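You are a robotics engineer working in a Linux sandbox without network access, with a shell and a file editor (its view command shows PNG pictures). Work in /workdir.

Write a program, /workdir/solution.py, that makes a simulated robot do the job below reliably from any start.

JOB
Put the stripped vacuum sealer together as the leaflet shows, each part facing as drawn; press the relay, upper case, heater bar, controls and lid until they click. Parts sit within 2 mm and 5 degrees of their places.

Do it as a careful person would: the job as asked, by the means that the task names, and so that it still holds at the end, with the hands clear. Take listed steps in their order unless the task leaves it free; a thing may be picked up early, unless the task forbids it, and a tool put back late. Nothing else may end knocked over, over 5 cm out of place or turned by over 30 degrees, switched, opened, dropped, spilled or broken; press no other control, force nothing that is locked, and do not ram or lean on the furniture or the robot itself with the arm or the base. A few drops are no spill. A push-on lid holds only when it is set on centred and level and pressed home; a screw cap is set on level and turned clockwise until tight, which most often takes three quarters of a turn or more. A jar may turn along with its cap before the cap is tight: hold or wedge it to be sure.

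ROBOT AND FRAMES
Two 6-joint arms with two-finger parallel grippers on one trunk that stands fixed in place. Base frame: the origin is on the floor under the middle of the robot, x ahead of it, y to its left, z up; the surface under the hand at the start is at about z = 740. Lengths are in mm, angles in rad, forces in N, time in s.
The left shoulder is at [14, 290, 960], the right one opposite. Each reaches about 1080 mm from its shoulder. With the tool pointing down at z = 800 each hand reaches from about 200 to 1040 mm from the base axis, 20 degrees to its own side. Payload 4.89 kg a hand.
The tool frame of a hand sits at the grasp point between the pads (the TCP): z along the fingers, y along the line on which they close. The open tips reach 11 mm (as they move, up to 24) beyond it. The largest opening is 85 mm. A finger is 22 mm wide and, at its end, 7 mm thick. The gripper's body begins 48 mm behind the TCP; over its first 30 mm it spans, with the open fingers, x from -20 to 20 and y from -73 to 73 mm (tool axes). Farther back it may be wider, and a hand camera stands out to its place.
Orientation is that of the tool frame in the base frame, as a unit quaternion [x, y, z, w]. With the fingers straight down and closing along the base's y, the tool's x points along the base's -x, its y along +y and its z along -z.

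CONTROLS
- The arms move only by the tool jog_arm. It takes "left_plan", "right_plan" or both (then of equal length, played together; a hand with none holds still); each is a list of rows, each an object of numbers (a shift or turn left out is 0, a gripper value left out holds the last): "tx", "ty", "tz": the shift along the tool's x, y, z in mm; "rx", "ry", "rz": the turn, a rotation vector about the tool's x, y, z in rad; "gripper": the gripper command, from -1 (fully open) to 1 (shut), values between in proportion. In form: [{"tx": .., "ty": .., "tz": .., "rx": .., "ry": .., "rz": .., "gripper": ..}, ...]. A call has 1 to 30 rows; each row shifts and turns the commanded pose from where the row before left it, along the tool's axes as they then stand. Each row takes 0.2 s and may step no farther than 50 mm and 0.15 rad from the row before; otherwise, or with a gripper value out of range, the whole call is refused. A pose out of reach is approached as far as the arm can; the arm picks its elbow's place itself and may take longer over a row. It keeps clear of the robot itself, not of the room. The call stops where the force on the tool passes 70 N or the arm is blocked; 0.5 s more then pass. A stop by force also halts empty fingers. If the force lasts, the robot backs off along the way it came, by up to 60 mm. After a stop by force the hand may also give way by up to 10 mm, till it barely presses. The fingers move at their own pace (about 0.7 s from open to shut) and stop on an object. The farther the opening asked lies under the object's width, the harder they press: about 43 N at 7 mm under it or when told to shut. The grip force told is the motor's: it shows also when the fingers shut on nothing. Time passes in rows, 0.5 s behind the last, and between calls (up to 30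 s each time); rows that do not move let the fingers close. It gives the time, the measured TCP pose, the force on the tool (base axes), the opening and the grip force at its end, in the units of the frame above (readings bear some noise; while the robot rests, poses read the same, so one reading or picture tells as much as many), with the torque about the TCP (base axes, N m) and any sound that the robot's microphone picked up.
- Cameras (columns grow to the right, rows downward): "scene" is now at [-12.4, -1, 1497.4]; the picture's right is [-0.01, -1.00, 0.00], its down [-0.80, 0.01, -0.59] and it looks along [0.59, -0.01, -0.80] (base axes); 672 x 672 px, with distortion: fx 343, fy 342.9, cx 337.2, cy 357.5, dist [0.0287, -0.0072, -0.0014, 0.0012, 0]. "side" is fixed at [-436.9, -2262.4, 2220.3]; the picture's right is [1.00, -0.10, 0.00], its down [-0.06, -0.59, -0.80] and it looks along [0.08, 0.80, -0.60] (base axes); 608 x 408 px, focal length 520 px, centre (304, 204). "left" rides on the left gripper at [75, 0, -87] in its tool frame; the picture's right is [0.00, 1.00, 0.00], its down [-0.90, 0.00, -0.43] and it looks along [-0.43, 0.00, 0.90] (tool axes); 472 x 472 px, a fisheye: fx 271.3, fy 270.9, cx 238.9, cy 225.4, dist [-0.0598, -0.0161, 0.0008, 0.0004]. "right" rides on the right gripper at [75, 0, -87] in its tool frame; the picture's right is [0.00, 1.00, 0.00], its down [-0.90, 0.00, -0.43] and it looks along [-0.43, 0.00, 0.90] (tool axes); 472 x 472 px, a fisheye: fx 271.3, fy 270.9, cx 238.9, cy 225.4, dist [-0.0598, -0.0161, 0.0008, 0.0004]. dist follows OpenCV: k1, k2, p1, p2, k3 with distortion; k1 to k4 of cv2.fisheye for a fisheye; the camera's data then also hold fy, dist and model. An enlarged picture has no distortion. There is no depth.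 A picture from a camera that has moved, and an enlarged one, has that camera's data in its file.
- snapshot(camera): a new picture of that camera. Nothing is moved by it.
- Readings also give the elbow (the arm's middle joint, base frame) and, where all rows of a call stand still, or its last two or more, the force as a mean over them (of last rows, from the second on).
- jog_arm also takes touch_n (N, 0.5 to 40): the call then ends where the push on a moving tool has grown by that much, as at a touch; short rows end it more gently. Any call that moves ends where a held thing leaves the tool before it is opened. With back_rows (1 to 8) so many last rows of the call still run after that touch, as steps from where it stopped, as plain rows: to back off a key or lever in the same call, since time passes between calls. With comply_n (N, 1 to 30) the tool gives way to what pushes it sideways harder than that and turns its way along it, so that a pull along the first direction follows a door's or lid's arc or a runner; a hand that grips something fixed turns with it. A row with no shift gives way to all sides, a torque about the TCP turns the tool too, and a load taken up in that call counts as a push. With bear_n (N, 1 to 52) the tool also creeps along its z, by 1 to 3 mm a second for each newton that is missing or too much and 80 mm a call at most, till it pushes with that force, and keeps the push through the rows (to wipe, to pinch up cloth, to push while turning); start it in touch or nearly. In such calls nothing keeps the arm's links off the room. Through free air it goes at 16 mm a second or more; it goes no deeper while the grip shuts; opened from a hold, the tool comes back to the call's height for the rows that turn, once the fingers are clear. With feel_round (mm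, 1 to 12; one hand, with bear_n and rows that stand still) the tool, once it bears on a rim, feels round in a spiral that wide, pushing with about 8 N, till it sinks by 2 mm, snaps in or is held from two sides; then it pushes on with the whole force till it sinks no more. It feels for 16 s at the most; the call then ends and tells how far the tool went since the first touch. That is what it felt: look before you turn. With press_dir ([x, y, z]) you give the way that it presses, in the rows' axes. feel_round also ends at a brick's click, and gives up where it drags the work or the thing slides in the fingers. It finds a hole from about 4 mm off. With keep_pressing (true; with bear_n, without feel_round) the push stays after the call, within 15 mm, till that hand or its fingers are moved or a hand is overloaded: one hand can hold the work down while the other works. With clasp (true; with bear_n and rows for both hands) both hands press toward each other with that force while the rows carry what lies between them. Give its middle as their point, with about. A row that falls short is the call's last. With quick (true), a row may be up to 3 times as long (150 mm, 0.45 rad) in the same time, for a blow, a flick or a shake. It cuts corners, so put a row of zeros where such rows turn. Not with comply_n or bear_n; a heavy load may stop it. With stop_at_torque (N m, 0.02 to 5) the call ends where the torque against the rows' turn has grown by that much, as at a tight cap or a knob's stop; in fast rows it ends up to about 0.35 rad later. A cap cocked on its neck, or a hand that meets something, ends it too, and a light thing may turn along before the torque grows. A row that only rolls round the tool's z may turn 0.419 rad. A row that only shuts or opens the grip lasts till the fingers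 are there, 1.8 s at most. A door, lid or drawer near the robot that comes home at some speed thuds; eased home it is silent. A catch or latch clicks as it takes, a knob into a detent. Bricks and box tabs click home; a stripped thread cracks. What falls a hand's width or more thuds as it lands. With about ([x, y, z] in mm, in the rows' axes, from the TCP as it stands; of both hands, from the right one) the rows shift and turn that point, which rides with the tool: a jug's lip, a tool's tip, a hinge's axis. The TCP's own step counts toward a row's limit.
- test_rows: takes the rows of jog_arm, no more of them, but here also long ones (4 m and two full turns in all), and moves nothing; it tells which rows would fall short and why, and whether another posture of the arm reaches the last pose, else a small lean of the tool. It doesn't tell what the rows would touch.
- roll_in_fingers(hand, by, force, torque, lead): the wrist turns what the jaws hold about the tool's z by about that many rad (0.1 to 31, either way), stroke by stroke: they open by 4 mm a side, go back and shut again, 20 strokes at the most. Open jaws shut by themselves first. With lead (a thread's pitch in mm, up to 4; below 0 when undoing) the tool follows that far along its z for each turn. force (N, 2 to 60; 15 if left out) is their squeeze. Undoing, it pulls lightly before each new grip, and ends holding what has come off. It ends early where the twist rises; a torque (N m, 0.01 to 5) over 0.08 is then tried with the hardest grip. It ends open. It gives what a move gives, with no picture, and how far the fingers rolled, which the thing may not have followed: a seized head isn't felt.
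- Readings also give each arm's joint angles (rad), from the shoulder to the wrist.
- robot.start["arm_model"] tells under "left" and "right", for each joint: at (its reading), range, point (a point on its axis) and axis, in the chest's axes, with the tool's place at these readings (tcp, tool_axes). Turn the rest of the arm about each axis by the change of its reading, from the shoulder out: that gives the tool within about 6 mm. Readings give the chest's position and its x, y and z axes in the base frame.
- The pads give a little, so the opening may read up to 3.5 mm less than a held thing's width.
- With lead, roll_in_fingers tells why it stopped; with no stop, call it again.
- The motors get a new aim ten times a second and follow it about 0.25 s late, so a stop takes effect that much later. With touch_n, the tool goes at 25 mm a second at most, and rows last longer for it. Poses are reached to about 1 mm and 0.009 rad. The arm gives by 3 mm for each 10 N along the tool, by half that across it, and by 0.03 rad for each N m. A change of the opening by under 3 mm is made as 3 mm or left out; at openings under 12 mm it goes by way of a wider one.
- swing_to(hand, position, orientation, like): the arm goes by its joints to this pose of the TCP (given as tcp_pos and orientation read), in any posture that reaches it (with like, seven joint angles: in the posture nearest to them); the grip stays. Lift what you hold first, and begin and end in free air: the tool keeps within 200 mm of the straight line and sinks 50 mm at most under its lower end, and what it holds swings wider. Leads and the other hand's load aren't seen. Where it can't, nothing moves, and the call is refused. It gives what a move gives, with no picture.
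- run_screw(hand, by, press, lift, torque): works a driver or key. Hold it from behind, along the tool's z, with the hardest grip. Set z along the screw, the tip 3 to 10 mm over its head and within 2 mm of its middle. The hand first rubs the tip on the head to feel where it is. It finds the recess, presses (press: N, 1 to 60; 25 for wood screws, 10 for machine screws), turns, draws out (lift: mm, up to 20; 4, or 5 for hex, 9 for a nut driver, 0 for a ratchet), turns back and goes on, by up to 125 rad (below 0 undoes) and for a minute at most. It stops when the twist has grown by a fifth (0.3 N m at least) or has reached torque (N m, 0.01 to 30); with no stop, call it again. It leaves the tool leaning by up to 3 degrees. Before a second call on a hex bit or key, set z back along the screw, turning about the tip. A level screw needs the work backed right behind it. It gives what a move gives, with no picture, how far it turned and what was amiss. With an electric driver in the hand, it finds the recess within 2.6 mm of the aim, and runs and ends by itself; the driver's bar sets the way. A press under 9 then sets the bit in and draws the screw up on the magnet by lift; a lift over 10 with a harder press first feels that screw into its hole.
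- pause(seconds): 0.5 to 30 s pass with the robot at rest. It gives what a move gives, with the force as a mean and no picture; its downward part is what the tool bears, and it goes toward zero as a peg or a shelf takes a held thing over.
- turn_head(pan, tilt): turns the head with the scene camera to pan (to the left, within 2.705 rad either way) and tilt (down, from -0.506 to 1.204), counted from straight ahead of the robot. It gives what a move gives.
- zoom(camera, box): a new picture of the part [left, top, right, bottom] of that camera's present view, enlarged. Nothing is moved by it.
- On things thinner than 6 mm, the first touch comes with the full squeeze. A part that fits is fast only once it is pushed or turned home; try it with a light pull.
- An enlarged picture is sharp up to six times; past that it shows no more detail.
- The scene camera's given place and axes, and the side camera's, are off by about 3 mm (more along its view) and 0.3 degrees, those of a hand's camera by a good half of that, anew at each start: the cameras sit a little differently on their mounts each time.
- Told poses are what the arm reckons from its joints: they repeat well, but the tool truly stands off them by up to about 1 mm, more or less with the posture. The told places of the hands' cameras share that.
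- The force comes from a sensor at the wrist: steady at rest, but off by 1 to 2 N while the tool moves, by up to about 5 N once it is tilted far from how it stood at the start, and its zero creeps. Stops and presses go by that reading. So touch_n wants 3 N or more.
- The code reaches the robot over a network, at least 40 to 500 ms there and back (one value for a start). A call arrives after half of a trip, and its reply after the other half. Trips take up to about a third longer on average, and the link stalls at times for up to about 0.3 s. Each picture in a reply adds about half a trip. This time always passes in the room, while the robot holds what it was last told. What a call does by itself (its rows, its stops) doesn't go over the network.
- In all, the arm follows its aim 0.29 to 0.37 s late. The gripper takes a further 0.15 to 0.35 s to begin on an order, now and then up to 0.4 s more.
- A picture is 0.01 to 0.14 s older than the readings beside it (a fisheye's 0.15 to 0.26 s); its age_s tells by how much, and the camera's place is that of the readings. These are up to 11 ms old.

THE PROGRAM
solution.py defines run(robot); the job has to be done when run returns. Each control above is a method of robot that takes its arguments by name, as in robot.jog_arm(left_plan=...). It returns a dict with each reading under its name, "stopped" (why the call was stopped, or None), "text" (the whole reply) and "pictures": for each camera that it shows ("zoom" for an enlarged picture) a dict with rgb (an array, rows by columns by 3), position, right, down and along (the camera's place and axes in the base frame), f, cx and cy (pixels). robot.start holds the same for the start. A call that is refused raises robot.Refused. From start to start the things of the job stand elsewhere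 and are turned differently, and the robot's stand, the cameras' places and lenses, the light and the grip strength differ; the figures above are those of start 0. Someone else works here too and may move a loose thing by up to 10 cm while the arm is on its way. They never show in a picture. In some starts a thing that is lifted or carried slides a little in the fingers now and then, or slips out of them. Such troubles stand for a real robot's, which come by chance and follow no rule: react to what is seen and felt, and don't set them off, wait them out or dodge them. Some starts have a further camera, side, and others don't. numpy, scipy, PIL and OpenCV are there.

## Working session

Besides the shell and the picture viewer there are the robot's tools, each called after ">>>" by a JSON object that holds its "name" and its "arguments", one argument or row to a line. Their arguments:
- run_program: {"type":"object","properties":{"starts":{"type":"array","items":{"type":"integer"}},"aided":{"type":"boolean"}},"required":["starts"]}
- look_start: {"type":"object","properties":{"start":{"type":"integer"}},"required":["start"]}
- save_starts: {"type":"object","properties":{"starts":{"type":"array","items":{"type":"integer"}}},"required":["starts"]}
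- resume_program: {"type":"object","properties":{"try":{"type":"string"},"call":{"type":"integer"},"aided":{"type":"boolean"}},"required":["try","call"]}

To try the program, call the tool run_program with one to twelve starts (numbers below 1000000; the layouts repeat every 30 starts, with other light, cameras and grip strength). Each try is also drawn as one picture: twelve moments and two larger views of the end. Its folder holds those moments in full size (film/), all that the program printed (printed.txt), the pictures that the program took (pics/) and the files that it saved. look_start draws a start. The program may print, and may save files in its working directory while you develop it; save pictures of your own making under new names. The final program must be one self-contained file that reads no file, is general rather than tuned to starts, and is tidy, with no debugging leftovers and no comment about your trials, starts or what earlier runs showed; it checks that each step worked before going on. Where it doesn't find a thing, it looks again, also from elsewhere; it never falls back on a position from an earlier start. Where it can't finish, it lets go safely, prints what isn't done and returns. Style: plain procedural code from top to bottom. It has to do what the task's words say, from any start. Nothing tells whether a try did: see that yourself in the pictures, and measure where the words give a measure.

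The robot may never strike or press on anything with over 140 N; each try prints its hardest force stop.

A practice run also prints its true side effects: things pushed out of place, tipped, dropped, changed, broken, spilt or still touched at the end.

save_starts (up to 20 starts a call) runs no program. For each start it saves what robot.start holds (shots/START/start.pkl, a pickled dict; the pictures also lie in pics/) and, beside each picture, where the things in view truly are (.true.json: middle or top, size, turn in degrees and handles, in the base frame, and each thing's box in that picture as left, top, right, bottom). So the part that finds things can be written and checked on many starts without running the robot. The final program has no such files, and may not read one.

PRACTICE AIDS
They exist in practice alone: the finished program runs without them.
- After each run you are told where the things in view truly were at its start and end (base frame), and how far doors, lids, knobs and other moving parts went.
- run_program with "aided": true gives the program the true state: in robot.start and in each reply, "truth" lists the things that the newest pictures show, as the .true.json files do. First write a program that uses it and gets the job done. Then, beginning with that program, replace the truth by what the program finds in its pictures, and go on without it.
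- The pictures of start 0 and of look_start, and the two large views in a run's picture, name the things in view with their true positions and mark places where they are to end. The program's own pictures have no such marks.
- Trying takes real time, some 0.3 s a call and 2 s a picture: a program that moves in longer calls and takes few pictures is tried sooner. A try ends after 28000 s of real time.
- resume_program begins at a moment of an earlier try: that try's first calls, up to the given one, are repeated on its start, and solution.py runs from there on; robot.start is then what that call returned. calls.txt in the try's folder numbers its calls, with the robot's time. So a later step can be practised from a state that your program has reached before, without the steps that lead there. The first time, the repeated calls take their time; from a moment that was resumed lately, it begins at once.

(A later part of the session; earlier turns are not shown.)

```bash
cd /workdir; cat src/c_find.py src/d_hand.py
```

```text
# ---------------------------------------------------------------- searching pictures for parts
# A colour is log(red / green) and log(green / blue), their tolerance, and its range of log brightness beside the wood.

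COLOURS = {
    'wood': (0.165, 0.295, 0.05, -1.0, 0.6), 'lit wood': (0.165, 0.295, 0.05, -0.3, 0.6),
    'white': (0.01, 0.02, 0.05, -0.2, 1.2),
    'grey': (-0.02, -0.04, 0.05, -0.7, 0.4), 'metal': (0.01, 0.02, 0.05, -0.7, 0.6),
    'dark': (-0.03, -0.06, 0.06, -1.3, -0.3), 'black': (0.01, -0.01, 0.08, -3.0, -0.7),
    'cream': (0.07, 0.16, 0.045, -0.4, 0.8), 'brown': (0.39, 0.53, 0.1, -1.2, 0.0),
    'red': (0.95, 0.12, 0.25, -1.5, 0.2), 'wine': (0.4, 0.02, 0.18, -2.0, -0.5),
    'orange': (0.6, 0.88, 0.2, -1.2, 0.4), 'yellow': (0.2, 1.3, 0.28, -1.3, 0.4),
    'green': (-0.75, 0.52, 0.25, -1.5, 0.3), 'teal': (-0.65, 0.02, 0.17, -0.9, 0.5),
    'sky': (-0.27, -0.17, 0.09, -0.7, 0.6), 'blue': (-0.6, -0.65, 0.22, -1.2, 0.3),
    'purple': (0.3, -0.6, 0.18, -1.2, 0.4),
}
TABLE = 740.0
WAYS = 8
CHANNELS = {name: WAYS + n for n, name in enumerate(COLOURS)}


def tones(rgb):
    red, green, blue = np.log(np.moveaxis(rgb, -1, 0).astype(np.float32) + 4)
    return np.stack([red - green, green - blue, (red + green + blue) / 3], -1)


def colour_cast(rgb, cast=(0, 0), reaches=(0.18, 0.12, 0.08)):
    """The tint of the camera and the light, from the table's colour in a picture."""
    chroma = tones(cv2.blur(rgb, (3, 3)))[::3, ::3, :2].reshape(-1, 2) - COLOURS['wood'][:2]
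    for reach in reaches:
        near = np.linalg.norm(chroma - cast, axis=1) < reach
        cast = np.median(chroma[near], 0) if near.mean() > 0.1 else cast
    return cast


def chart(view, cast, shrink):
    """A smaller copy of a view with maps of its edges, by direction, and of each colour."""
    shrink = max(shrink, 1)
    image, rgb = (cv2.resize(view[k].astype(np.float32), None, fx=1 / shrink, fy=1 / shrink,
                             interpolation=cv2.INTER_AREA) for k in ('image', 'rgb'))
    across, down = (cv2.Sobel(image, cv2.CV_32F, a, 1 - a) / 4 for a in (1, 0))
    whole = (across ** 2 + down ** 2).sum(-1) + 1e-6
    clear = whole / (whole + (2.5 * np.percentile(whole, 40) ** 0.5 + view['grain']) ** 2)
    maps = []
    for angle in np.arange(WAYS) * np.pi / WAYS:
        share = ((float(np.cos(angle)) * across + float(np.sin(angle)) * down) ** 2).sum(-1) / whole
        maps.append(cv2.dilate(clear * share ** 3, np.ones((3, 3), np.uint8)))
    tone = tones(cv2.GaussianBlur(rgb, (0, 0), 0.6))
    light = None
    for first, second, tolerance, darkest, brightest in COLOURS.values():
        off = ((tone[..., 0] - first - cast[0]) ** 2 + (tone[..., 1] - second - cast[1]) ** 2) / tolerance ** 2
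        if light is None:
            wood = (off < 2).astype(np.float32) + 1e-4
            light = tone[..., 2] - cv2.blur(wood * tone[..., 2], (151, 151)) / cv2.blur(wood, (151, 151))
        off += (light - np.clip(light, darkest, brightest)) ** 2 / 0.2 ** 2
        maps.append(1 / (1 + (off / 4) ** 2))
    return dict(frame=view['frame'], f=view['f'] / shrink, centre=(view['centre'] + 0.5) / shrink - 0.5,
                image=image, maps=np.pad(np.array(maps, np.float32), ((0, 0), (1, 1), (1, 1))))


def edge_ways(sheet, points, ways):
    """The edge maps in which edges through the points show."""
    along = project(sheet, points + ways) - project(sheet, points)
    return np.round(np.arctan2(along[:, 0], -along[:, 1]) * WAYS / np.pi).astype(int) % WAYS


def unexplained(sheet, known):
    """A chart with less of what the known (model, frame) pairs account for: their edges and their colours."""
    maps, expected = sheet['maps'].copy(), np.zeros(sheet['maps'].shape[1:], np.uint8)
    solids = [(carry(frame, solid['corners']), solid['colour']) for model, frame in known for solid in model['solids']]
    for corners, colour in sorted(solids, key=lambda solid: solid[0][:, 2].max()):
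        cv2.fillConvexPoly(expected, cv2.convexHull(project(sheet, corners).astype(np.int32) + 1), CHANNELS.get(colour, 0))
    maps[CHANNELS['wood'] + 1:] *= 1 - 0.6 * np.take_along_axis(maps, expected[None], 0) * (expected > 0)
    for model, frame in known:
        seen, points, _, _ = edges_in(sheet, model, frame)
        ways = model['ways'][seen] @ frame[:3, :3].T
        strokes = np.round(project(sheet, points[:, None] + ways[:, None] * [[-2], [2]]) + 1).astype(np.int32)
        channels, wide = edge_ways(sheet, points, ways), int(4 / pixel_size(sheet, frame[:3, 3]).clip(0.5)) + 2
        for way in range(WAYS):
            cv2.polylines(maps[way], strokes[(channels - way + 1) % WAYS < 3], False, 0, wide)
    return dict(sheet, maps=maps)


def stencil(model, frame, eye, others=()):
    """What an eye should see of a model: its edge points, coloured points on it, and points just beside it."""
    seen = in_sight(model, frame, eye, others)
    seen = seen[np.linspace(0, len(seen) - 1, min(len(seen), 90)).astype(int)]
    local = carry(inverse(frame), eye)
    aims = model['middle'] + SCATTER[:320, ::2] * (model['size'] + 14 + 0.1 * model['size'][:2].min())
    rays = unit(aims - local)
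    reach = strike(model, local[None], rays)
    channels = np.array([CHANNELS.get(solid['colour'], 0) for solid in model['solids']])[reach.argmin(1)]
    on, beside = np.isfinite(reach.min(1)) & (channels > 0), np.isinf(strike(model, local[None], rays, 2.5).min(1))
    for other, place in others:
        free = ~hidden(other, place, carry(frame, aims), eye)
        on, beside = on & free, beside & free
    on, beside = np.flatnonzero(on)[:70], np.flatnonzero(beside)[:30]
    return dict(seen=seen, on=local + rays[on] * reach[on].min(1, keepdims=True), channels=channels[on],
                beside=aims[beside])


def likeness(sheet, model, frame, marks, shifts):
    """How like the model a chart looks at each shift of its pose: in edges, and in colours on it and round it."""
    seen, channels = marks['seen'], marks['channels']
    if not len(seen) or not len(channels):
        return np.zeros((2, len(shifts)))
    edge = carry(frame, model['points'][seen])
    ways = edge_ways(sheet, edge + shifts.mean(0), model['ways'][seen] @ frame[:3, :3].T)
    points = np.vstack([edge, carry(frame, marks['on']), carry(frame, marks['beside'])])
    local = (carry(inverse(sheet['frame']), points).T[:, :, None].astype(np.float32)
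             + (shifts @ sheet['frame'][:3, :3]).T[:, None].astype(np.float32))
    _, rows, columns = sheet['maps'].shape
    x, y = (np.clip(local[k] / local[2] * np.float32(sheet['f']) + np.float32(sheet['centre'][k] + 1.5), 0,
                    size - 1).astype(np.int32) for k, size in enumerate((columns, rows)))
    cells = np.split(y * columns + x, np.cumsum([len(seen), len(channels)]))
    maps = sheet['maps'].reshape(len(sheet['maps']), -1)
    counts = np.bincount(channels)
    edges = np.average(maps[ways[:, None], cells[0]], 0, model['weight'][seen])
    colours = np.average(maps[channels[:, None], cells[1]], 0, counts[channels] ** -0.3)
    apart = (maps[CHANNELS['wood']][cells[2]] + 1 - maps[counts.argmax()][cells[2]]).sum(0)
    return np.array([edges, colours * (0.2 + 0.4 * (apart + 1) / (len(cells[2]) + 0.5))])


def search(sheet, model, rest, places, step, others=()):
    """The likeliest poses of a model that rests as given, turned any way, with its middle over one of the places."""
    if not len(places):
        return []
    eye, found = sheet['frame'][:3, 3], []
    span = 2 * np.pi / (model['symmetry'] if rest[2, 2] > 0.9 else 1)
    count = int(np.ceil(span * np.linalg.norm(np.abs(rest[:2, :3]) @ model['size']) / 2 / min(1.3 * step, 8)))
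    cells = (places[:, :2] - places[:, :2].min(0)) // 220 @ (1, 100)
    for cell in np.unique(cells):
        spots = places[cells == cell]
        middle = spots.mean(0)
        for n in range(count):
            frame = flat(*middle, span * n / count) @ rest
            if n % max(int(count * 0.4 / span), 1) == 0:
                marks = stencil(model, frame, eye, others)
            scores = likeness(sheet, model, frame, marks, spots - middle).prod(0)
            found += [(scores[k], pose(spots[k] - middle) @ frame) for k in np.argsort(-scores)[:2]]
    found.sort(key=lambda entry: -entry[0])
    kept = []
    for score, frame in found[:300]:
        if score > 0.5 * found[0][0] and not any(alike(model, frame, other, 2.5 * step) for _, other in kept):
            kept.append((score, frame))
    return kept


def twins(model):
    """The turns that leave a model looking as it did."""
    return [flat(0, 0, 0, 2 * np.pi * n / model['symmetry']) for n in range(model['symmetry'])]


def alike(model, frame, other, within_mm):
    corners = model['middle'] + model['size'] * np.array([(1, 1, 1), (-1, -1, 1), (1, -1, -1)]) / 2
    return any(np.linalg.norm(carry(frame @ twin, corners) - carry(other, corners), axis=1).max() < within_mm
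               for twin in twins(model))


def resting(model, turn=(0, 0, 0)):
    """The pose of a turned model that lies on the level z = 0 with its middle over the origin."""
    frame = pose(axes=spin(turn))
    return pose([*-carry(frame, model['middle'])[:2], -carry(frame, model['corners'])[:, 2].min()]) @ frame


def levelled(model, frame):
    """The pose turned about the model's middle till its nearest side is level."""
    top = frame[:3, np.abs(frame[2, :3]).argmax()]
    top = top * np.sign(top[2])
    turn = unit(np.cross(top, UP)) * np.arccos(min(top[2], 1))
    return nudge(frame, carry(frame, model['middle']), np.r_[0, 0, 0, turn])


def sightings(view, sheet, model, rests, places, step, others=(), most=6, play=1e-4):
    """Search, fit the best finds and rate them: (rating, pose), the best first. With a play of 1, their height and
    lean are fitted too. Of two poses that both fit, the one that explains more edges wins."""
    rough, found, eye = [], [], view['frame'][:3, 3]
    for _, frame in sorted((find for rest in rests for find in search(sheet, model, rest, places, step, others)),
                           key=lambda entry: -entry[0]):
        if len(rough) < most and sum(np.linalg.norm(carry(frame - other, model['middle'])) < 30 for other in rough) < 8:
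            rough.append(frame)
    for frame in rough:
        frame, merit = fit([view], model, frame, (5, 5, 5 * play, 0.15 * play, 0.15 * play, 0.2), step * np.array(
            [0.6, 0.5, 0.35, 0.25, 0.15, 0.08, 0.05]), others)
        edges, colours = likeness(sheet, model, frame, stencil(model, frame, eye, others), np.zeros((1, 3)))[:, 0]
        found.append((min(merit, 1.3 * edges) * colours, model['weight'][in_sight(model, frame, eye)].sum(), frame))
    richest = max((edges for _, edges, _ in found), default=1)
    return sorted(((rating * (edges / richest) ** 0.2, frame) for rating, edges, frame in found),
                  key=lambda entry: -entry[0])


def corner_cuts(view, model, frame, way):
    """Seen from straight above, how many more millimetres are cut off a block's corners at one end than at the other."""
    axes = np.array([way, np.cross(UP, way)])
    corners = box_corners(model, frame)
    half = np.ptp(corners @ axes.T, axis=0) / 2
    steps = np.stack(np.meshgrid(*(np.arange(-h - 3, h + 3, 0.1) for h in half)), -1)
    middle = np.r_[corners.mean(0)[:2], corners[:, 2].max() - 1]
    chroma = sample(tones(cv2.GaussianBlur(view['rgb'], (0, 0), 1.2))[..., :2], project(view, middle + steps @ axes))
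    beyond = (np.abs(steps) - half).max(-1)
    own, table = (np.linalg.norm(chroma - np.median(chroma[zone], 0), axis=-1) for zone in (beyond < -1, beyond > 1.5))
    inside = cv2.morphologyEx(((own < table) & (beyond < 1.5)).astype(np.uint8), cv2.MORPH_OPEN, np.ones((5, 5)))
    reach = (steps[inside > 0] @ np.array([(1, 0), (1, 1), (1, -1), (-1, 0), (-1, 1), (-1, -1)]).T).max(0, initial=0)
    return reach @ (2, -1, -1, -2, 1, 1)


def foot_found(view, model, frame):
    """A plain block fills the same room in several poses; only its foot is chamfered. Gives the pose that the view shows."""
    poses = [frame @ nudge(np.eye(4), model['middle'], np.r_[0, 0, 0, turn.as_rotvec()]) for turn in Rotation.create_group('O')
             if np.abs(np.abs(turn.apply(model['size'])) - model['size']).max() < 1]
    lying = [(corner_cuts(view, model, other, -other[:3, 2]), other) for other in poses if abs(other[2, 2]) < 0.5]
    standing = [(0.8, other) for other in poses if other[2, 2] > 0.5]
    return max(standing + lying, key=lambda entry: entry[0])[1]


def grid(low, high, step, z):
    x, y = np.meshgrid(np.arange(low[0], high[0] + step / 2, step), np.arange(low[1], high[1] + step / 2, step))
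    return np.column_stack([x.ravel(), y.ravel(), np.full(x.size, z)])


def likely_places(sheet, model, places):
    """Those places that have enough of the model's colours about them."""
    width = np.sort(model['size'])[1]
    side = int(1.5 * width / pixel_size(sheet, places.mean(0))) | 1
    colours = sheet['maps'][[CHANNELS[c] for c in {solid['colour'] for solid in model['solids']} if c]].max(0)
    share = look_up(cv2.blur(colours, (side, side)), project(sheet, places + model['middle'] * (0, 0, 1)) + 1)
    return places[share > (0.4 if width > 100 else 0.15)]


def mosaic(tiles):
    """One picture out of enlarged pictures that a camera took from one place."""
    f = tiles[0]['f']
    corners = np.array([(np.array([[0.5], [len(t['rgb']) - 1]]) - (t['cx'], t['cy'])) * f / t['f'] for t in tiles])
    low, high = corners[:, 0].min(0), corners[:, 1].max(0)
    size = tuple(int(n) for n in high - low)
    canvas = np.zeros(size[::-1] + (3,), np.uint8)
    for tile in tiles:
        scale = f / tile['f']
        warp = np.column_stack([np.eye(2) * scale, (0.5 - np.array([tile['cx'], tile['cy']])) * scale - low])
        cv2.warpAffine(tile['rgb'], warp, size, canvas, borderMode=cv2.BORDER_TRANSPARENT)
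    return dict(tiles[0], rgb=canvas, cx=0.5 - low[0], cy=0.5 - low[1])


# ---------------------------------------------------------------- the hand and arm
# The hand's shape is given in its tool frame.

SIDE = {'left': 1, 'right': -1}
TURN_STEP = np.radians(0.5)
BALL = unit(box_points(np.zeros(3), np.ones(3), 0.9))
PAD_WIDTH, PAD_LENGTH, PAD_THICK, PAD_CORNER = 21.8, 37.2, 6.62, 4.6


def tip(opening):
    """How far the fingertips reach beyond the TCP."""
    return np.sqrt(57.5 ** 2 - (opening / 2 - 5.6) ** 2) - 33.2


def hand_boxes(opening):
    """Pads, their backs, knuckles, links, palm, body and camera, each as (x, y, length, width, low, high)."""
    end, half = tip(opening), opening / 2
    finger = [(PAD_WIDTH, half, half + PAD_THICK, end - PAD_LENGTH, end),
              (15, half + PAD_THICK, half + 13.5, end - 38, end - 8),
              (27, half + 3, half + 34, end - 55, end - 38), (38, 0.6 * half + 3, 70, -100, end - 55)]
    return ([(0, s * (inner + outer) / 2, length, outer - inner, low, high)
             for s in (-1, 1) for length, inner, outer, low, high in finger]
            + [(0, 0, 40, 60, -92, -48), (0, 0, 80, 80, -200, -74), (80, 0, 38, 30, -125, -83)])


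@lru_cache(64)
def hand_model(opening):
    """The fingers, with those edges of the pads that the hand's camera sees."""
    x, end, root = PAD_WIDTH / 2, tip(opening), tip(opening) - PAD_LENGTH
    bend, rim = end - PAD_CORNER, end - 0.725 * PAD_CORNER
    pieces = [block(*box, drawn=False) for box in hand_boxes(opening)[:-2]]
    for s in (-1, 1):
        inner, layer, outer = s * (opening / 2 + np.array([0, 1.6, PAD_THICK]))
        pieces += [lines([(x, y, root), (x, y, bend)], False, (1, 0, 0)) for y in (inner, layer, outer)]
        pieces += 3 * [lines([(x, inner, z), (x, outer, z)], False, (1, 0, 0)) for z in (root, rim)]
        pieces += [lines([(x - PAD_CORNER, inner, end), (PAD_CORNER - x, inner, end)], False, (0, -s, 0)),
                   lines([(-x, inner, bend), (-x, inner, root)], False, (0, -s, 0))]
    return shape(pieces)


@lru_cache(64)
def hand_points(opening):
    return np.vstack([box_points(np.array([x, y, (low + high) / 2]), np.array([length, width, high - low]),
                                 8 if high > 0 else 18) for x, y, length, width, low, high in hand_boxes(opening)])


def tool_pose(place, yaw, tilt=0.0):
    """A pose with the fingers down, closing along a level line; a positive tilt raises the camera's side."""
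    return pose(place, spin((0, 0, yaw)) @ np.diag([-1.0, 1, -1]) @ spin((0, tilt, 0)))


def yaw_and_tilt(frame):
    return np.arctan2(-frame[0, 1], frame[1, 1]), np.arctan2(frame[2, 0], -frame[2, 2])


def wrist(hand, frame):
    """For a tool pose: the wrist's three joints, how far the arm is stretched, and the last joint's roll."""
    base = np.array([60, 420 * SIDE[hand], 960])
    outer = frame[:3, 3] - 242 * frame[:3, 2]
    out = (outer - base)[:2]
    heading = np.arctan2(out[1], out[0]) + SIDE[hand] * np.arcsin(133.3 / max(np.linalg.norm(out), 134))
    across = np.array([-np.sin(heading), np.cos(heading), 0])
    axis = unit(np.cross(frame[:3, 2], across))
    inner = outer - 100 * axis
    forearm = inner + 133.3 * SIDE[hand] * across
    return dict(joints=np.array([outer, inner, forearm]), stretch=np.linalg.norm(forearm - base),
                roll=np.arctan2(-axis @ frame[:3, 1], -axis @ frame[:3, 0]))


def wrist_points(hand, frame):
    return (wrist(hand, frame)['joints'][:, None] + 75 * BALL).reshape(-1, 3)


def between(hand, start, end, pace, turn):
    """Evenly spaced poses up to the end pose; the yaw goes round the way that the wrist allows."""
    (yaw, tilt), (last_yaw, last_tilt) = yaw_and_tilt(start), yaw_and_tilt(end)
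    swing = wrap(last_yaw - yaw)
    swing += 2 * np.pi * np.round((wrist(hand, end)['roll'] - wrist(hand, start)['roll'] - swing) / (2 * np.pi))
    shift = end[:3, 3] - start[:3, 3]
    count = int(max(np.linalg.norm(shift) / pace, np.hypot(swing, last_tilt - tilt) / turn)) + 1
    return [tool_pose(start[:3, 3] + share * shift, yaw + share * swing, tilt + share * (last_tilt - tilt))
            for share in np.arange(1, count) / count] + [end]


def rows_through(hand, start, frames, pace, turn):
    path = [start]
    for frame in frames:
        path += between(hand, path[-1], frame, pace, turn)
    steps = [inverse(a) @ b for a, b in zip(path, path[1:])]
    return [dict(zip(('tx', 'ty', 'tz', 'rx', 'ry', 'rz'), map(float, np.r_[step[:3, 3], spin_of(step)])))
            for step in steps]


# ---------------------------------------------------------------- moving and looking
# The job is a dict that holds the robot, its newest readings and all that has been found out.


class Hitch(Exception):
    """A step did not come off and has to be taken again."""


def here(job, hand):
    return pose(job['read'][hand + '_tcp_pos'], Rotation.from_quat(job['read'][hand + '_orientation']).as_matrix())


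def aimed(job, hand):
    """The hand's pose, with the orientation that it was last given unless it has strayed from that."""
    now = here(job, hand)
    if np.linalg.norm(spin_of(job['aim'][hand].T @ now[:3, :3])) > 0.025:
        job['aim'][hand] = now[:3, :3]
    return pose(now[:3, 3], job['aim'][hand])


def width(job, hand):
    return job['read'][hand + '_width']


def raised(frame, by):
    return flat(0, 0, by) @ frame


def jog(job, hand, rows, **options):
    """Play the rows; tells why they were stopped, if they were."""
    for first in range(0, len(rows), 30):
        reply = job['robot'].jog_arm(**{hand + '_plan': rows[first:first + 30]}, **options)
        job['read'].update(reply)
        job['clicks'] += any(line.startswith('heard') and ('snap' in line or 'click' in line)
                             for line in reply['text'].splitlines())
        if reply['stopped']:
            return reply['stopped']
    return None


def finger_row(opening):
    return dict(gripper=float(np.clip(1 - opening / 42.5, -1, 1)))


def grip(job, hand, opening):
    jog(job, hand, [finger_row(opening)])


def move(job, hand, frames, opening=None, pace=45, settle=False, **options):
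    rows = rows_through(hand, aimed(job, hand), frames, pace, 0.13)
    if opening is not None:
        rows[0].update(finger_row(opening))
    stopped = jog(job, hand, rows + [{}] * (2 * settle), **options)
    if not stopped:
        job['aim'][hand] = frames[-1][:3, :3]
    return stopped


def shift(job, hand, by, **options):
    """Go straight by whole millimetres, which is the step in which the arm settles."""
    return move(job, hand, [pose(np.round(by)) @ aimed(job, hand)], **options)


def trim(job, hand, frame, point=(0, 0, 0), **options):
    """A small move to a pose in the arm's own steps, which brings a point of the tool frame nearest to its place."""
    now, start = here(job, hand), aimed(job, hand)
    turn = spin(np.round(spin_of(frame @ inverse(now)) / TURN_STEP) * TURN_STEP)
    by = carry(frame, point) - turn @ now[:3, :3] @ point - now[:3, 3]
    return move(job, hand, [pose(start[:3, 3] + np.round(by), turn @ start[:3, :3])], **options)


def lens_pixels(lens, camera, points):
    """Where points lie in a camera's whole, distorted picture."""
    local = carry(inverse(camera), points).reshape(-1, 1, 3)
    local[..., 2] = np.maximum(local[..., 2], 1)
    matrix = np.array([[lens['f'], 0, lens['cx']], [0, lens.get('fy', lens['f']), lens['cy']], [0, 0, 1]])
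    model = cv2.fisheye if lens.get('model') == 'fisheye' else cv2
    bend = np.array(lens.get('dist', np.zeros(4)), float)
    return model.projectPoints(local, np.zeros(3), np.zeros(3), matrix, bend)[0][:, 0]


def enlarge(job, camera, middle, side):
    size = np.array(job['lens'][camera]['rgb'].shape[1::-1])
    side = int(np.clip(side, size.min() / 6 + 1, 0.72 * size.min()))
    left, top = (int(n) for n in np.clip(middle - side / 2, 0, size - side))
    return job['robot'].zoom(camera=camera, box=[left, top, left + side, top + side])['pictures']['zoom']


def look(job, hand, points, margin):
    """An enlarged view from the hand's camera that takes in the points and a margin round them."""
    camera = here(job, hand) @ job['mount'][hand]
    spread = np.vstack([points + margin * way for way in np.array([(1, 0, 0), (-1, 0, 0), (0, 1, 0), (0, -1, 0)])])
    lens = job['lens'][hand]
    pixels = np.clip(lens_pixels(lens, camera, spread), 0, lens['rgb'].shape[1::-1])
    low, high = pixels.min(0), pixels.max(0)
    return make_view(enlarge(job, hand, (low + high) / 2, max(high - low)), camera)


def is_long(model):
    return model['size'][0] > 150


def study(job, hand, model, frame, margin):
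    """Enlarged views of a part: of all of it and, if it is long, of the end under the camera."""
    corners = box_corners(model, frame)
    nearest = np.argsort(np.linalg.norm(corners - (here(job, hand) @ job['mount'][hand])[:3, 3], axis=1))[:4]
    return [look(job, hand, corners, margin)] + ([look(job, hand, corners[nearest], 18)] if is_long(model) else [])


def fingers(job, hand):
    return hand_model(width(job, hand)), here(job, hand)


def calibrate(job, hand):
    """Find where the hand's camera truly sits by looking at the pads, and its tint by looking at the table."""
    picture = job['lens'][hand] = job['robot'].snapshot(camera=hand)['pictures'][hand]
    job['mount'][hand] = told = inverse(here(job, hand)) @ camera_frame(picture)
    job['cast'][hand] = colour_cast(picture['rgb'][40:240, 100:-100])
    model, tool = fingers(job, hand)
    views = [look(job, hand, carry(tool, model['points'][s * model['points'][:, 1] > 0]), 5) for s in (-1, 1)]
    found, merit = refine(views, model, tool, (5, 5, 6, 0.004, 0.004, 0.004))
    if merit > 0.7:
        job['mount'][hand] = inverse(found) @ tool @ told
    return merit > 0.7
```

```bash
cd /workdir; cat src/e_table.py
```

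```text
# ---------------------------------------------------------------- what lies on the table
# A thing is a dict with its kind and its pose, which is None while it is lost.

NEAR, FAR, CELL = np.array([220, -700]), np.array([1080, 760]), 4
PARKS = {'high': (470, 330, 1220), 'aside': (420, 660, 1030)}
QUARTER = np.pi / 2
FAINTEST = 0.08
USUAL_TURN = {'relay': (QUARTER, 0, 0), 'catch': (0, QUARTER, 0)}


def sides(model):
    """The ways in which a part may come to rest after a fall; the broad ones land as they were carried."""
    if is_long(model) and model['size'][1] > 30:
        return [resting(model)]
    turns = {(0, 0): True, (1, 0): True, (-1, 0): model['symmetry'] == 1,
             (2, 0): model['kind'] not in SAME_FROM_ABOVE + ('valve', 'pump'),
             (0, 1): model['size'][0] < 50 and model['symmetry'] < 4}
    return [resting(model, (x * QUARTER, y * QUARTER, 0)) for (x, y), distinct in turns.items() if distinct]


def model_of(job, thing):
    return job['built'] if thing is job['case'] else MODELS[thing['kind']]


def middle_of(job, thing):
    return carry(thing['pose'], model_of(job, thing)['middle'])


def placed_things(job, but=None):
    return [thing for thing in [job['case'], *job['loose']] if thing is not but and thing['pose'] is not None]


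def gaps(model, frame, points):
    """How far points lie outside a model's bounding box."""
    return (np.abs(carry(inverse(frame), points) - model['middle']) - model['size'] / 2).max(-1)


def true_gaps(model, frame, points):
    """The same, but for near points how far they lie outside the model itself."""
    result = gaps(model, frame, points)
    near = carry(inverse(frame), points[result < 7])
    beyond = near @ model['planes'][:, :3].T - model['planes'][:, 3]
    result[result < 7] = np.maximum.reduceat(beyond, model['starts'], 1).min(1)
    return result


def clutter_under(job, points):
    return look_up(job['clutter'], (points[..., :2] + job['slant'] - NEAR) / CELL)


def crowding(job, points, but=None):
    """How much points run into or come near other things; 0 where they are well clear."""
    clutter = clutter_under(job, points)
    cost = 0.25 * np.clip(TABLE + clutter + 5 - points[:, 2], 0, 40)[clutter > 0].sum()
    cost += 20 * np.maximum(TABLE + 0.5 - points[:, 2], 0).sum()
    for thing in placed_things(job, but):
        gap = true_gaps(model_of(job, thing), thing['pose'], points)
        cost += 0.025 * (np.clip(7 - gap, 0, 7) ** 2).sum() + 30 * np.clip(2.5 - gap.min(), 0, 4)
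    return cost


def strain(job, hand, frame):
    """How near a tool pose brings the arm to its limits, to the robot itself or to the table; 0 where it is at ease."""
    arm, points = wrist(hand, frame), wrist_points(hand, frame)
    low = (TABLE + 30 + clutter_under(job, points) - points[:, 2]).max()
    near_trunk = 250 - np.linalg.norm(arm['joints'][:, :2], axis=1).min()
    near_other_arm = 210 - np.linalg.norm(frame[:2, 3] - (168, -334 * SIDE[hand]))
    return (5 * max(arm['stretch'] - 795, 174 - arm['stretch'], near_trunk, near_other_arm, 0) + 4 * max(low, 0)
            + 2000 * max(abs(arm['roll']) - 2.8, 0))


def overlaps(job, thing, frame):
    """Whether a part at a pose would reach over or touch another thing."""
    model = MODELS[thing['kind']]
    points = carry(frame, box_points(model['middle'], model['size'], 10)) * (1, 1, 0) + (TABLE + 4) * UP
    return any(gaps(model_of(job, other), other['pose'], points).min() < 0 for other in placed_things(job, thing))


def perched(job, thing):
    """Whether a part may lie on another thing, so that its height and lean are unsure."""
    return thing['strayed'] and overlaps(job, thing, thing['pose'])


def stray_sightings(job, view, sheet, thing, places, step, others=()):
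    """Search for a part that may lie on any of its sides, also leaning on other things or on top of them."""
    model, eye = MODELS[thing['kind']], view['frame'][:3, 3]
    known = [(model_of(job, other), other['pose']) for other in placed_things(job, thing)]
    sheet = unexplained(sheet, known)
    places = likely_places(sheet, model, places)
    rays, reach = unit(places - eye), np.linalg.norm(places - eye, axis=1)
    near = np.zeros(len(places), bool)
    for other, frame in known:
        for first in range(0, len(places) * is_long(other), 1000):
            some = slice(first, first + 1000)
            hits = strike(other, carry(inverse(frame), eye)[None], rays[some] @ frame[:3, :3])
            reach[some] = np.minimum(reach[some], hits.min(1))
            near[some] |= gaps(other, frame, eye + reach[some, None] * rays[some]) < model['size'].max() / 3
    lean = 0.17 if is_long(model) else 0.35
    leaning = [resting(model, spin_of(spin((0, by, 0)) @ rest[:3, :3])) for rest in sides(model) for by in (0, -lean, lean)]
    aloft = sightings(view, sheet, model, leaning, (eye + reach[:, None] * rays)[near], step, others, 20, 1)
    found = sightings(view, sheet, model, sides(model), places, step, others, 16) + [
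        (rating, frame) for rating, frame in aloft if overlaps(job, thing, levelled(model, frame))]
    return sorted(found, key=lambda entry: -entry[0])


def skyline(job, points):
    """The height of whatever stands under or just beside each point."""
    heights = TABLE + clutter_under(job, points)
    for thing in placed_things(job):
        corners = box_corners(model_of(job, thing), thing['pose'])
        level = np.column_stack([points[:, :2], np.full(len(points), corners[:, 2].mean())])
        over = gaps(model_of(job, thing), thing['pose'], level) < 15
        heights[over] = np.maximum(heights[over], corners[:, 2].max())
    return heights


def holding(job, hand):
    return job['load'] is not None and job['load']['hand'] == hand


def bulk(job, hand, opening):
    """Points round the hand and what it holds, in the tool frame."""
    if not holding(job, hand):
        return hand_points(opening)
    model = job['load']['model']
    return np.vstack([hand_points(job['load']['span'] + 14),
                      carry(job['load']['held'], box_points(model['middle'], model['size'], 12))])


def travel(job, hand, frames, **options):
    """A move through what should be free air."""
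    for path in (frames, frames[-1:]):
        stopped = move(job, hand, path, **options)
        if stopped:
            break
        if np.linalg.norm(here(job, hand)[:3, 3] - frames[-1][:3, 3]) < 3:
            return
    job['shunned'].append((hand, frames[-1]))
    raise Hitch(f'the {hand} hand ' + ('was stopped on its way' if stopped else 'did not reach its aim'))


def safe_height(job, hand, frame):
    """How high the TCP has to be at a pose for the hand, its load and the wrist to pass over everything."""
    swept = np.vstack([carry(frame, bulk(job, hand, 70)), wrist_points(hand, frame)])
    return frame[2, 3] + (skyline(job, swept) - swept[:, 2]).max() + (12 if holding(job, hand) else 25)


def flight(job, hand, end):
    """The present pose and an end pose, both raised as far as needed to go from one to the other over everything."""
    start = aimed(job, hand)
    level = max(safe_height(job, hand, frame) for frame in [start, *between(hand, start, end, 25, 0.25)])
    return [raised(frame, max(level - frame[2, 3], 0)) for frame in (start, end)]


def park(job, hand, place):
    if job['parked'].get(hand) != place:
        x, y, z = PARKS[place]
        end = tool_pose((x, SIDE[hand] * y, z), 0)
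        up, over = flight(job, hand, tool_pose((*end[:2, 3], TABLE + 200), 0))
        part_way = pose((*(0.6 * up[:2, 3] + 0.4 * end[:2, 3]), max(up[2, 3], over[2, 3])), up[:3, :3])
        move(job, hand, [up, part_way, end], None if holding(job, hand) else 70, settle=True)
        job['parked'][hand] = place


def take_turn(job, hand):
    """Get the other hand out of this one's way."""
    for other in SIDE:
        if other != hand:
            park(job, other, 'aside')
    job['parked'][hand] = None


def hover(job, hand, tool, opening=70, slow=0):
    """Go over everything to a pose. The last part, where something may be in the way, is felt."""
    take_turn(job, hand)
    points = carry(tool, bulk(job, hand, opening))
    slow = max((TABLE + np.maximum(clutter_under(job, points), 40) + 8 - points[:, 2]).max(), slow)
    above = raised(tool, slow)
    travel(job, hand, [*flight(job, hand, above), above], opening=opening, settle=True)
    if slow > 0:
        travel(job, hand, [tool], pace=4, settle=True, touch_n=8)


def head_view(job):
    """The whole table as the head's camera sees it."""
    lens = job['lens']['scene']
    pixels = lens_pixels(lens, camera_frame(lens), [(x, y, TABLE) for x in (NEAR[0], FAR[0]) for y in (NEAR[1], FAR[1])])
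    low, high = np.maximum(pixels.min(0), 0), np.minimum(pixels.max(0), lens['rgb'].shape[1::-1])
    side = max((high - low) / (4, 2)) + 4
    columns, rows = (np.linspace(low[k] + side / 2, high[k] - side / 2, n) for k, n in enumerate((4, 2)))
    picture = mosaic([enlarge(job, 'scene', np.array([x, y]), side) for y in rows for x in columns])
    return make_view(picture, pose((*-job['slant'], 0)) @ camera_frame(picture))


def map_clutter(job, view, sheet):
    """Bound the height of all that is neither bare table nor a known part. Only leaflets, which lean back, are tall."""
    strange = (sheet['maps'][CHANNELS['lit wood'], 1:-1, 1:-1] < 0.25).astype(np.uint8)
    for thing in placed_things(job):
        corners = box_corners(model_of(job, thing), thing['pose'], 5)
        cv2.fillConvexPoly(strange, cv2.convexHull(project(sheet, corners).astype(np.int32)), 0)
    strange = cv2.morphologyEx(strange, cv2.MORPH_OPEN, np.ones((3, 3), np.uint8))
    strange = cv2.dilate(cv2.morphologyEx(strange, cv2.MORPH_CLOSE, np.ones((5, 5), np.uint8)), None)
    job.setdefault('backdrop', strange)
    cells = grid(NEAR, FAR, CELL, TABLE).reshape(-1, (FAR[0] - NEAR[0]) // CELL + 1, 3) - (*job['slant'], 0)
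    layers = np.cumprod([look_up(strange, project(sheet, cells + (0, 0, z))) for z in range(0, 270, 10)], 0)
    count = np.cumsum(layers[0], 1)
    depth = CELL * (count - np.maximum.accumulate(np.where(layers[0], 0, count), 1))
    heights = np.minimum(10 * layers.sum(0), np.maximum(1.7 * depth, 140)).astype(np.float32)
    job['clutter'] = cv2.dilate(heights, cv2.getStructuringElement(cv2.MORPH_ELLIPSE, (5, 5)))


def assign(job, finds):
    """Give each thing the best of its finds (rating, thing, pose) that no other thing has taken."""
    for rating, thing, frame in sorted(finds, key=lambda find: -find[0]):
        model = model_of(job, thing)
        middle = carry(frame, model['middle'])
        taken = any(min(gaps(model_of(job, other), other['pose'], middle), gaps(model, frame, middle_of(job, other))) < 3
                    for other in placed_things(job))
        if thing['pose'] is None and rating > 0.2 and not taken:
            thing.update(pose=frame, rating=rating)


def trust(job, thing, frame):
    """How much a find of a stray part counts: less where it has been looked for in vain, and far from its last place."""
    model = MODELS[thing['kind']]
    middle = carry(frame, model['middle'])
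    doubts = sum(gaps(model, frame, spot) < 5 for spot in job['refuted'])
    return 0.5 ** doubts / (1 + (0 if thing['last'] is None else np.linalg.norm(middle - thing['last']) / 500))


def survey(job, place='high', stray=None):
    """With the arms parked, see whether the known things still lie where they did, and search for the others."""
    for hand in SIDE:
        park(job, hand, place)
    view = head_view(job)
    sheet = chart(view, job['cast'].setdefault('scene', colour_cast(view['rgb'])), 2)
    places = grid(NEAR, FAR - 30, 4, TABLE)
    finds = []
    for thing in [job['case'], *job['loose']]:
        if thing is stray or (job['load'] and thing is job['load']['thing']):
            continue
        model, found = model_of(job, thing), []
        step = 4 if model['size'][:2].min() < 100 else 8
        if thing['pose'] is not None:
            middle = middle_of(job, thing)
            rest = pose((-middle[0], -middle[1], -TABLE)) @ thing['pose']
            found = sightings(view, sheet, model, [rest], grid(middle - 12, middle + 12, step, TABLE), step, most=4)
        if not found or found[0][0] < 0.3:
            rest = resting(model, USUAL_TURN.get(thing['kind'], (0, 0, 0)))
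            likely = likely_places(sheet, model, places[(places[:, :2] % step < 4).all(1)])
            found += sightings(view, sheet, model, [rest], likely, step, most=10)
        finds += [(rating, thing, frame) for rating, frame in found]
        thing['pose'] = None
    assign(job, finds)
    if stray:
        foreground = dict(sheet, maps=sheet['maps'] * np.pad(1 - 0.6 * job['backdrop'].astype(np.float32), 1))
        found = [(rating * trust(job, stray, frame), levelled(MODELS[stray['kind']], frame))
                 for rating, frame in stray_sightings(job, view, foreground, stray, places, 4)]
        rating, frame = max(found, key=lambda entry: entry[0], default=(0, None))
        stray.update(pose=frame if rating > FAINTEST else None, rating=rating)
    map_clutter(job, view, sheet)
    job['case_sighted'] = False
```

```bash
cd /workdir; cat src/f_pick.py
```

```text
# ---------------------------------------------------------------- choosing a grasp
# A hold on an upright part: the place of the fingertips (x, y, z), their turn in quarters, and the width between them.
# A plan is a dict: the hand, the tool's pose in the part's frame, the width, the opening, and what the grasp is for.

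KEY_HOLDS = [(0, 0, 8, 0, 14), (0, 0, 8, 1, 20)]
HOLDS = {
    'valve': [(0, 0, 15, 0, 18), (0, 0, 15, 1, 22)], 'pump': [(22, 0, 17, 0, 27.6)],
    'transformer': [(0, 0, 20, 1, 46), (0, 0, 17, 0, 35.6)], 'pipe': [(0, 0, 5, 0, 10)],
    'filter': [(0, 0, 9, n / 3, 18) for n in range(6)], 'relay': [(0, 0, 9, 0, 15), (0, 0, 9, 1, 20)],
    'board': [(0, 0, 6, 0, 24)], 'upper case': [(0, 40.5, 25, 0, 51)],
    'tray': [(0, 0, 7.5, 0, 16)], 'heater': [(0, 0, 8.5, 0, 10)], 'gasket': [(0, 0, 6, 0, 36)],
    'knob': [(0, 0, 4, n / 3, 24) for n in range(6)], 'catch': [(0, 0, 10, 0, 24), (0, 0, 10, 1, 12)],
    'display': [(0, 0, 8, 0, 20), (0, 0, 8, 1, 44)], 'green key': KEY_HOLDS, 'orange key': KEY_HOLDS,
    'blue key': KEY_HOLDS, 'lid': [(0, 0, 17, 0, 56)],
}
DETOUR = 40


def upright(frame):
    return frame[2, 2] > 0.9


def heading(way):
    return np.arctan2(way[1], way[0])


def grasp_pose(tips, yaw, tilt, span):
    return tool_pose(tips, yaw, tilt) @ pose((0, 0, -tip(span)))


def level_ways(model, frame):
    """The level axes of a resting part, each way round, across which the fingers can span it."""
    axes = [k for k in range(3) if abs(frame[2, k]) < 0.5]
    return [s * unit(frame[:3, k] * (1, 1, 0)) for k, other in (axes, axes[::-1]) for s in (-1, 1)
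            if model['size'][other] < 74]


def centred_grasp(model, frame, tips, yaw, tilt):
    """A grasp that is centred on what lies between the pads, with the width of that."""
    tool = tool_pose(tips, yaw, tilt)
    x, y, _ = carry(inverse(tool) @ frame, model['points']).T
    y = y[np.abs(x) < PAD_WIDTH / 2]
    return tool @ pose((0, (y.min() + y.max()) / 2, -tip(np.ptp(y)))), round(np.ptp(y), 1)


def seating_grasps(kind, frame):
    return [(frame @ grasp_pose((x, y, z), (quarters + flip) * QUARTER, 0, span), span)
            for x, y, z, quarters, span in HOLDS[kind] for flip in (0, 2)]


def turning_grasps(kind, frame):
    """Slanted grasps from which a quarter turn of the hand about its closing line stands the part up.
    Where there are none, the turn sets it on another side or on its flat end, from which there are."""
    model, grasps = MODELS[kind], []
    middle, ways = carry(frame, model['middle']), level_ways(model, frame)
    for way in [way for way in ways if way @ frame[:3, 2] > 0.7] or [
            way for way in ways if model['symmetry'] > 1 or way @ frame[:3, 0] < 0.7]:
        foot, low = (box_corners(model, frame) @ np.column_stack([way, UP])).min(0)
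        for yaw, tilt in ((heading(-way), -0.62), (heading(way), QUARTER - 0.62)):
            sine, cosine = abs(np.sin(tilt)), np.cos(tilt)
            out = max(foot + 1.2 + PAD_WIDTH / 2 * cosine - middle @ way, -6 * sine)
            up = max(low + 1.2 + PAD_WIDTH / 2 * sine - middle[2], -6 * cosine)
            grasps.append(centred_grasp(model, frame, middle + out * way + up * UP, yaw, tilt))
    return grasps


def fetching_grasps(kind, frame):
    """Any grasps, leaning ones too, by which the part can be brought to a better place."""
    model = MODELS[kind]
    middle, low = carry(frame, model['middle']), box_corners(model, frame)[:, 2].min() + 1.5
    holds = seating_grasps(kind, frame) if upright(frame) else [
        centred_grasp(model, frame, middle - depth * UP, heading(way), 0)
        for way in level_ways(model, frame) for depth in (3, -1)]
    grasps = []
    for tool, span in holds:
        x, y, z = carry(tool, (0, 0, tip(span)))
        for tilt in (0, -0.4, 0.4, -0.7, 0.7):
            tips = (x, y, max(z - 3 * abs(tilt), low + PAD_WIDTH / 2 * abs(np.sin(tilt))))
            grasps.append((grasp_pose(tips, yaw_and_tilt(tool)[0], tilt, span), span))
    return grasps


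def unease(job, hand, tool):
    """What speaks against a tool pose: strain, reaching across, and earlier mishaps near it."""
    mishaps = [(np.linalg.norm((frame - tool)[:2, 3]), np.trace(frame[:3, :3].T @ tool[:3, :3]) > 2.9)
               for other, frame in job['shunned'] if other == hand]
    return (max(strain(job, hand, tool), strain(job, hand, raised(tool, 70)))
            + sum(6 * (apart < 120) + 30 * (apart < 40 and parallel) for apart, parallel in mishaps)
            + 0.02 * max(100 - SIDE[hand] * tool[1, 3], 0) + abs(wrist(hand, tool)['roll']))


def homes(job, seat):
    """The poses in which a part is at home on its seat."""
    return [job['case']['pose'] @ pose(seat['place']) @ twin for twin in twins(MODELS[seat['kind']])[::-1]]


def plans(job, thing, frame, seat, hands, fetching=False):
    """The ways to take up a part that lies at the given pose, the best first."""
    purpose, grasps = ('seat', seating_grasps) if upright(frame) else ('turn', turning_grasps)
    if fetching:
        purpose, grasps = 'fetch', fetching_grasps
    found = []
    for tool, span in grasps(thing['kind'], frame):
        crowded, opening = min((crowding(job, carry(tool, hand_points(span + room)), thing) + cost, span + room)
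                               for room, cost in ((14, 0), (7, 3)))
        hold = inverse(frame) @ tool
        for hand in hands:
            cost = crowded + unease(job, hand, tool) + (DETOUR + 10 * abs(yaw_and_tilt(tool)[1])) * fetching
            if purpose == 'seat':
                cost += min(unease(job, hand, home @ hold) for home in homes(job, seat))
            found.append(dict(cost=cost, hand=hand, hold=hold, span=span, opening=opening, purpose=purpose))
    return sorted(found, key=lambda plan: plan['cost'])


def best_plan(job, thing, seat, hands):
    found = [] if perched(job, thing) else plans(job, thing, thing['pose'], seat, hands)[:1]
    if not found or found[0]['cost'] > DETOUR:
        found += plans(job, thing, thing['pose'], seat, hands, True)[:1]
    if not found:
        lose(job, thing, 'lies so that it cannot be gripped')
    return min(found, key=lambda plan: plan['cost'])


# ---------------------------------------------------------------- taking parts up and putting them down

SQUEEZE = {'gasket': 6}


def lose(job, thing, why):
    if thing['strayed']:
        job['refuted'].append(middle_of(job, thing))
    else:
        thing['last'] = middle_of(job, thing)
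    thing['pose'] = None
    raise Hitch(f'the {thing["kind"]} {why}')


def locate(job, hand, thing, reach, any_side=False):
    """Find a thing with the hand's camera, within reach of where it is thought to lie."""
    model, middle = model_of(job, thing), middle_of(job, thing)
    others = [fingers(job, hand)] + ([] if thing is job['case'] else [(job['built'], job['case']['pose'])])
    view = look(job, hand, box_corners(model, thing['pose']), reach + 6)
    eye, step = view['frame'][:3, 3], np.clip(model['size'][:2].min() / 8, 1.6, 4)
    cast = colour_cast(view['rgb'], job['cast'][hand], (0.12, 0.08))
    sheet = chart(view, cast, step / 1.6 / pixel_size(view, middle))
    places = grid(middle - reach, middle + reach, step, TABLE)
    if any_side:
        found = stray_sightings(job, view, sheet, thing, places, step, others)
    else:
        found = sightings(view, sheet, model, [pose((-middle[0], -middle[1], -TABLE)) @ thing['pose']],
                          likely_places(sheet, model, places) if reach > 30 else places, step, others)
    if not found or found[0][0] < (FAINTEST if any_side else 0.16):
        lose(job, thing, 'is not where it was seen')
    thing['pose'] = levelled(model, found[0][1])
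    if np.abs(middle_of(job, thing) - middle)[:2].max() > 30:
        raise Hitch(f'the {thing["kind"]} lies elsewhere')
    if perched(job, thing):
        return view
    views = study(job, hand, model, thing['pose'], 4)
    doubt = (7 if is_long(model) else 3, 3, 0, 0, 0, 8 / model['size'].max())
    fits = [(*refine(views, model, frame, doubt, others, spin((0, 0, heading(frame[:3, 0])))), rating)
            for rating, frame in found[:3] if rating > 0.6 * found[0][0] and not (any_side and overlaps(job, thing, frame))]
    thing['pose'] = max(fits, key=lambda entry: entry[1] + any_side * entry[2], default=found[0][::-1])[0]
    return views[0]


def overlook(job, spot, yaw):
    """Bring the hand that is best placed high over a spot; tells which hand it is."""
    _, hand, tool = min(((unease(job, hand, tool), hand, tool) for hand in SIDE for tool in (
        tool_pose(spot + 170 * UP, yaw + flip) for flip in (0, np.pi))), key=lambda option: option[0])
    hover(job, hand, raised(tool, max(safe_height(job, hand, tool) - tool[2, 3], 0)))
    return hand


def vantage(job, hand, thing, grasp):
    """A pose near a grasp from which the camera looks straight down on a part, or along a long part."""
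    model, yaw = MODELS[thing['kind']], yaw_and_tilt(grasp)[0]
    top = np.r_[middle_of(job, thing)[:2], box_corners(model, thing['pose'])[:, 2].max()]
    if is_long(model) and upright(thing['pose']):
        return raised(grasp, 110)
    tools = {turn: tool_pose(top + (55 + 0.2 * model['size'].max()) * UP, yaw + turn)
             @ pose(-job['mount'][hand][:3, 3] * (1, 1, 0)) for turn in np.arange(-6, 6) * np.pi / 6}
    if is_long(model):
        tools = {turn: tool_pose(top + 110 * UP, yaw + turn) for turn in (-QUARTER, QUARTER)}
    return tools[min(tools, key=lambda turn: unease(job, hand, tools[turn]) + 2 * abs(turn)
                     + crowding(job, carry(raised(tools[turn], -10), hand_points(70))))]


def examine(job, hand, thing, grasp):
    """Look at a part from near by, to know its place and which side is its foot.
    One that fell and may stand on its head is taken to do so: on its way round, it shows its foot."""
    model = MODELS[thing['kind']]
    hover(job, hand, vantage(job, hand, thing, grasp))
    view = locate(job, hand, thing, 45 if thing['strayed'] or model['size'][0] > 60 else 20, thing['strayed'])
    if perched(job, thing):
        return
    if thing['kind'] in PLAIN:
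        aside = (middle_of(job, thing) - view['frame'][:3, 3]) * (1, 1, 0)
        if np.linalg.norm(aside) > 4:
            travel(job, hand, [pose(aside) @ aimed(job, hand)], settle=True)
            view = locate(job, hand, thing, 8, thing['strayed'])
        thing['pose'] = foot_found(view, model, thing['pose'])
    thing['fell'] = thing['fell'] and upright(thing['pose']) and thing['kind'] in SAME_FROM_ABOVE
    if thing['fell']:
        thing['pose'] = thing['pose'] @ nudge(np.eye(4), model['middle'], np.r_[0, 0, 0, np.pi, 0, 0])


def gripped(job):
    """The held part's pose."""
    return here(job, job['load']['hand']) @ job['load']['held']


def close_on(job, thing, plan):
    """Grip a part and note how it sits in the fingers."""
    hand, tool, span, unsure = plan['hand'], thing['pose'] @ plan['hold'], plan['span'], perched(job, thing)
    hover(job, hand, raised(tool, 6 * unsure), plan['opening'], 40)
    if unsure:
        move(job, hand, [raised(tool, -1)], pace=1, touch_n=4)
    grip(job, hand, max(span - SQUEEZE.get(thing['kind'], 10 + 4 * unsure), 0))
    if not -4.8 - 4 * unsure < width(job, hand) - span < 2.5 + 4 * unsure or width(job, hand) < 5:
        grip(job, hand, plan['opening'])
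        if unsure:
            lose(job, thing, 'was not between the fingers')
        raise Hitch(f'the fingers missed the {thing["kind"]}')
    model = shape(gasket(width(job, hand) / 36)) if thing['kind'] == 'gasket' else MODELS[thing['kind']]
    tool = here(job, hand)
    slip = inverse(tool) @ thing['pose'] @ plan['hold']
    squared = tool @ pose(slip[:3, 3] * (1, 0, 1), spin(spin_of(slip) * (0, 1, 0))) @ inverse(plan['hold'])
    frame, _ = refine(study(job, hand, model, squared, 4 + 8 * unsure), model, squared,
                      (3 + 3 * unsure, 0.8, 8 * unsure, 0, 0.3 * unsure, 0.012),
                      [fingers(job, hand), (job['built'], job['case']['pose'])], spin((0, 0, yaw_and_tilt(tool)[0])))
    job['load'] = dict(plan, thing=thing, model=model, held=inverse(tool) @ frame, width=width(job, hand))
    thing['pose'] = None
    if unsure:
        travel(job, hand, [raised(aimed(job, hand), 60)], pace=10)


def take(job, thing, seat):
    """Take up a part in the best way that is open; a way that fails is shunned from then on."""
    plan = best_plan(job, thing, seat, SIDE)
    hand, tool = plan['hand'], thing['pose'] @ plan['hold']
    try:
        if not thing.pop('on end', False):
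            examine(job, hand, thing, tool)
            plan = best_plan(job, thing, seat, [hand])
            tool = thing['pose'] @ plan['hold']
        close_on(job, thing, plan)
    except Hitch:
        job['shunned'].append((hand, tool))
        raise
    job['searches'] = 0
    return plan


def release(job, room):
    load = job['load']
    load['thing']['pose'] = gripped(job)
    grip(job, load['hand'], load['span'] + room)
    job['load'] = None


def free_spots(job, model, near):
    """Places on the table with room round them for a part and the fingers, those near a point first."""
    spots = grid((320, -450), (720, 450), 25, TABLE)
    turns = np.arange(16) * np.pi / 8
    ring = np.column_stack([np.cos(turns), np.sin(turns), 0 * turns])
    taken = sum((skyline(job, (spots[:, None] + radius * ring).reshape(-1, 3)) > TABLE).reshape(len(spots), -1).sum(1)
                * 60 / radius for radius in np.arange(10, model['size'].max() / 2 + 75, 15))
    chosen = []
    for spot in spots[np.argsort(taken + 0.01 * np.linalg.norm(spots - near, axis=1))]:
        if len(chosen) < 5 and all(np.linalg.norm(spot - other) > 90 for other in chosen):
            chosen.append(spot)
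    return chosen


def put_down(job, seat, stand_up=False):
    """Set the held part on a free place from which it is easy to take again."""
    load = job['load']
    hand, thing, model = load['hand'], load['thing'], MODELS[load['thing']['kind']]
    axes = gripped(job)[:3, :3]
    if stand_up:
        tool = here(job, hand)
        axes = spin(tool[:3, 1] * -np.sign(yaw_and_tilt(tool)[1]) * QUARTER) @ axes
    rest = resting(model, spin_of(levelled(model, pose(axes=axes))))
    points = bulk(job, hand, None)
    options = []
    for spot in free_spots(job, model, job['case']['pose'][:3, 3] + (-60, 200 * SIDE[hand], 0)):
        for yaw in np.arange(12) * np.pi / 6:
            frame = flat(*spot, yaw) @ rest
            tool = frame @ inverse(load['held'])
            options.append((crowding(job, carry(raised(tool, 1), points)) + unease(job, hand, tool), frame))
    options = sorted(options, key=lambda option: option[0])[:24]
    frame = min(options, key=lambda option: option[0] + sum(
        plan['cost'] for plan in plans(job, thing, option[1], seat, SIDE)[:1]))[1]
    tool = frame @ inverse(load['held'])
    hover(job, hand, raised(tool, 14), None, 16 * thing['strayed'])
    move(job, hand, [raised(tool, -12)], pace=1, touch_n=4)
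    release(job, 14)
    thing['pose'] = pose(np.r_[middle_of(job, thing)[:2] - carry(frame, model['middle'])[:2], 0]) @ frame
    thing['on end'] = np.abs(frame[2, :3]) @ model['size'] > 80
    shift(job, hand, 45 * UP)
```

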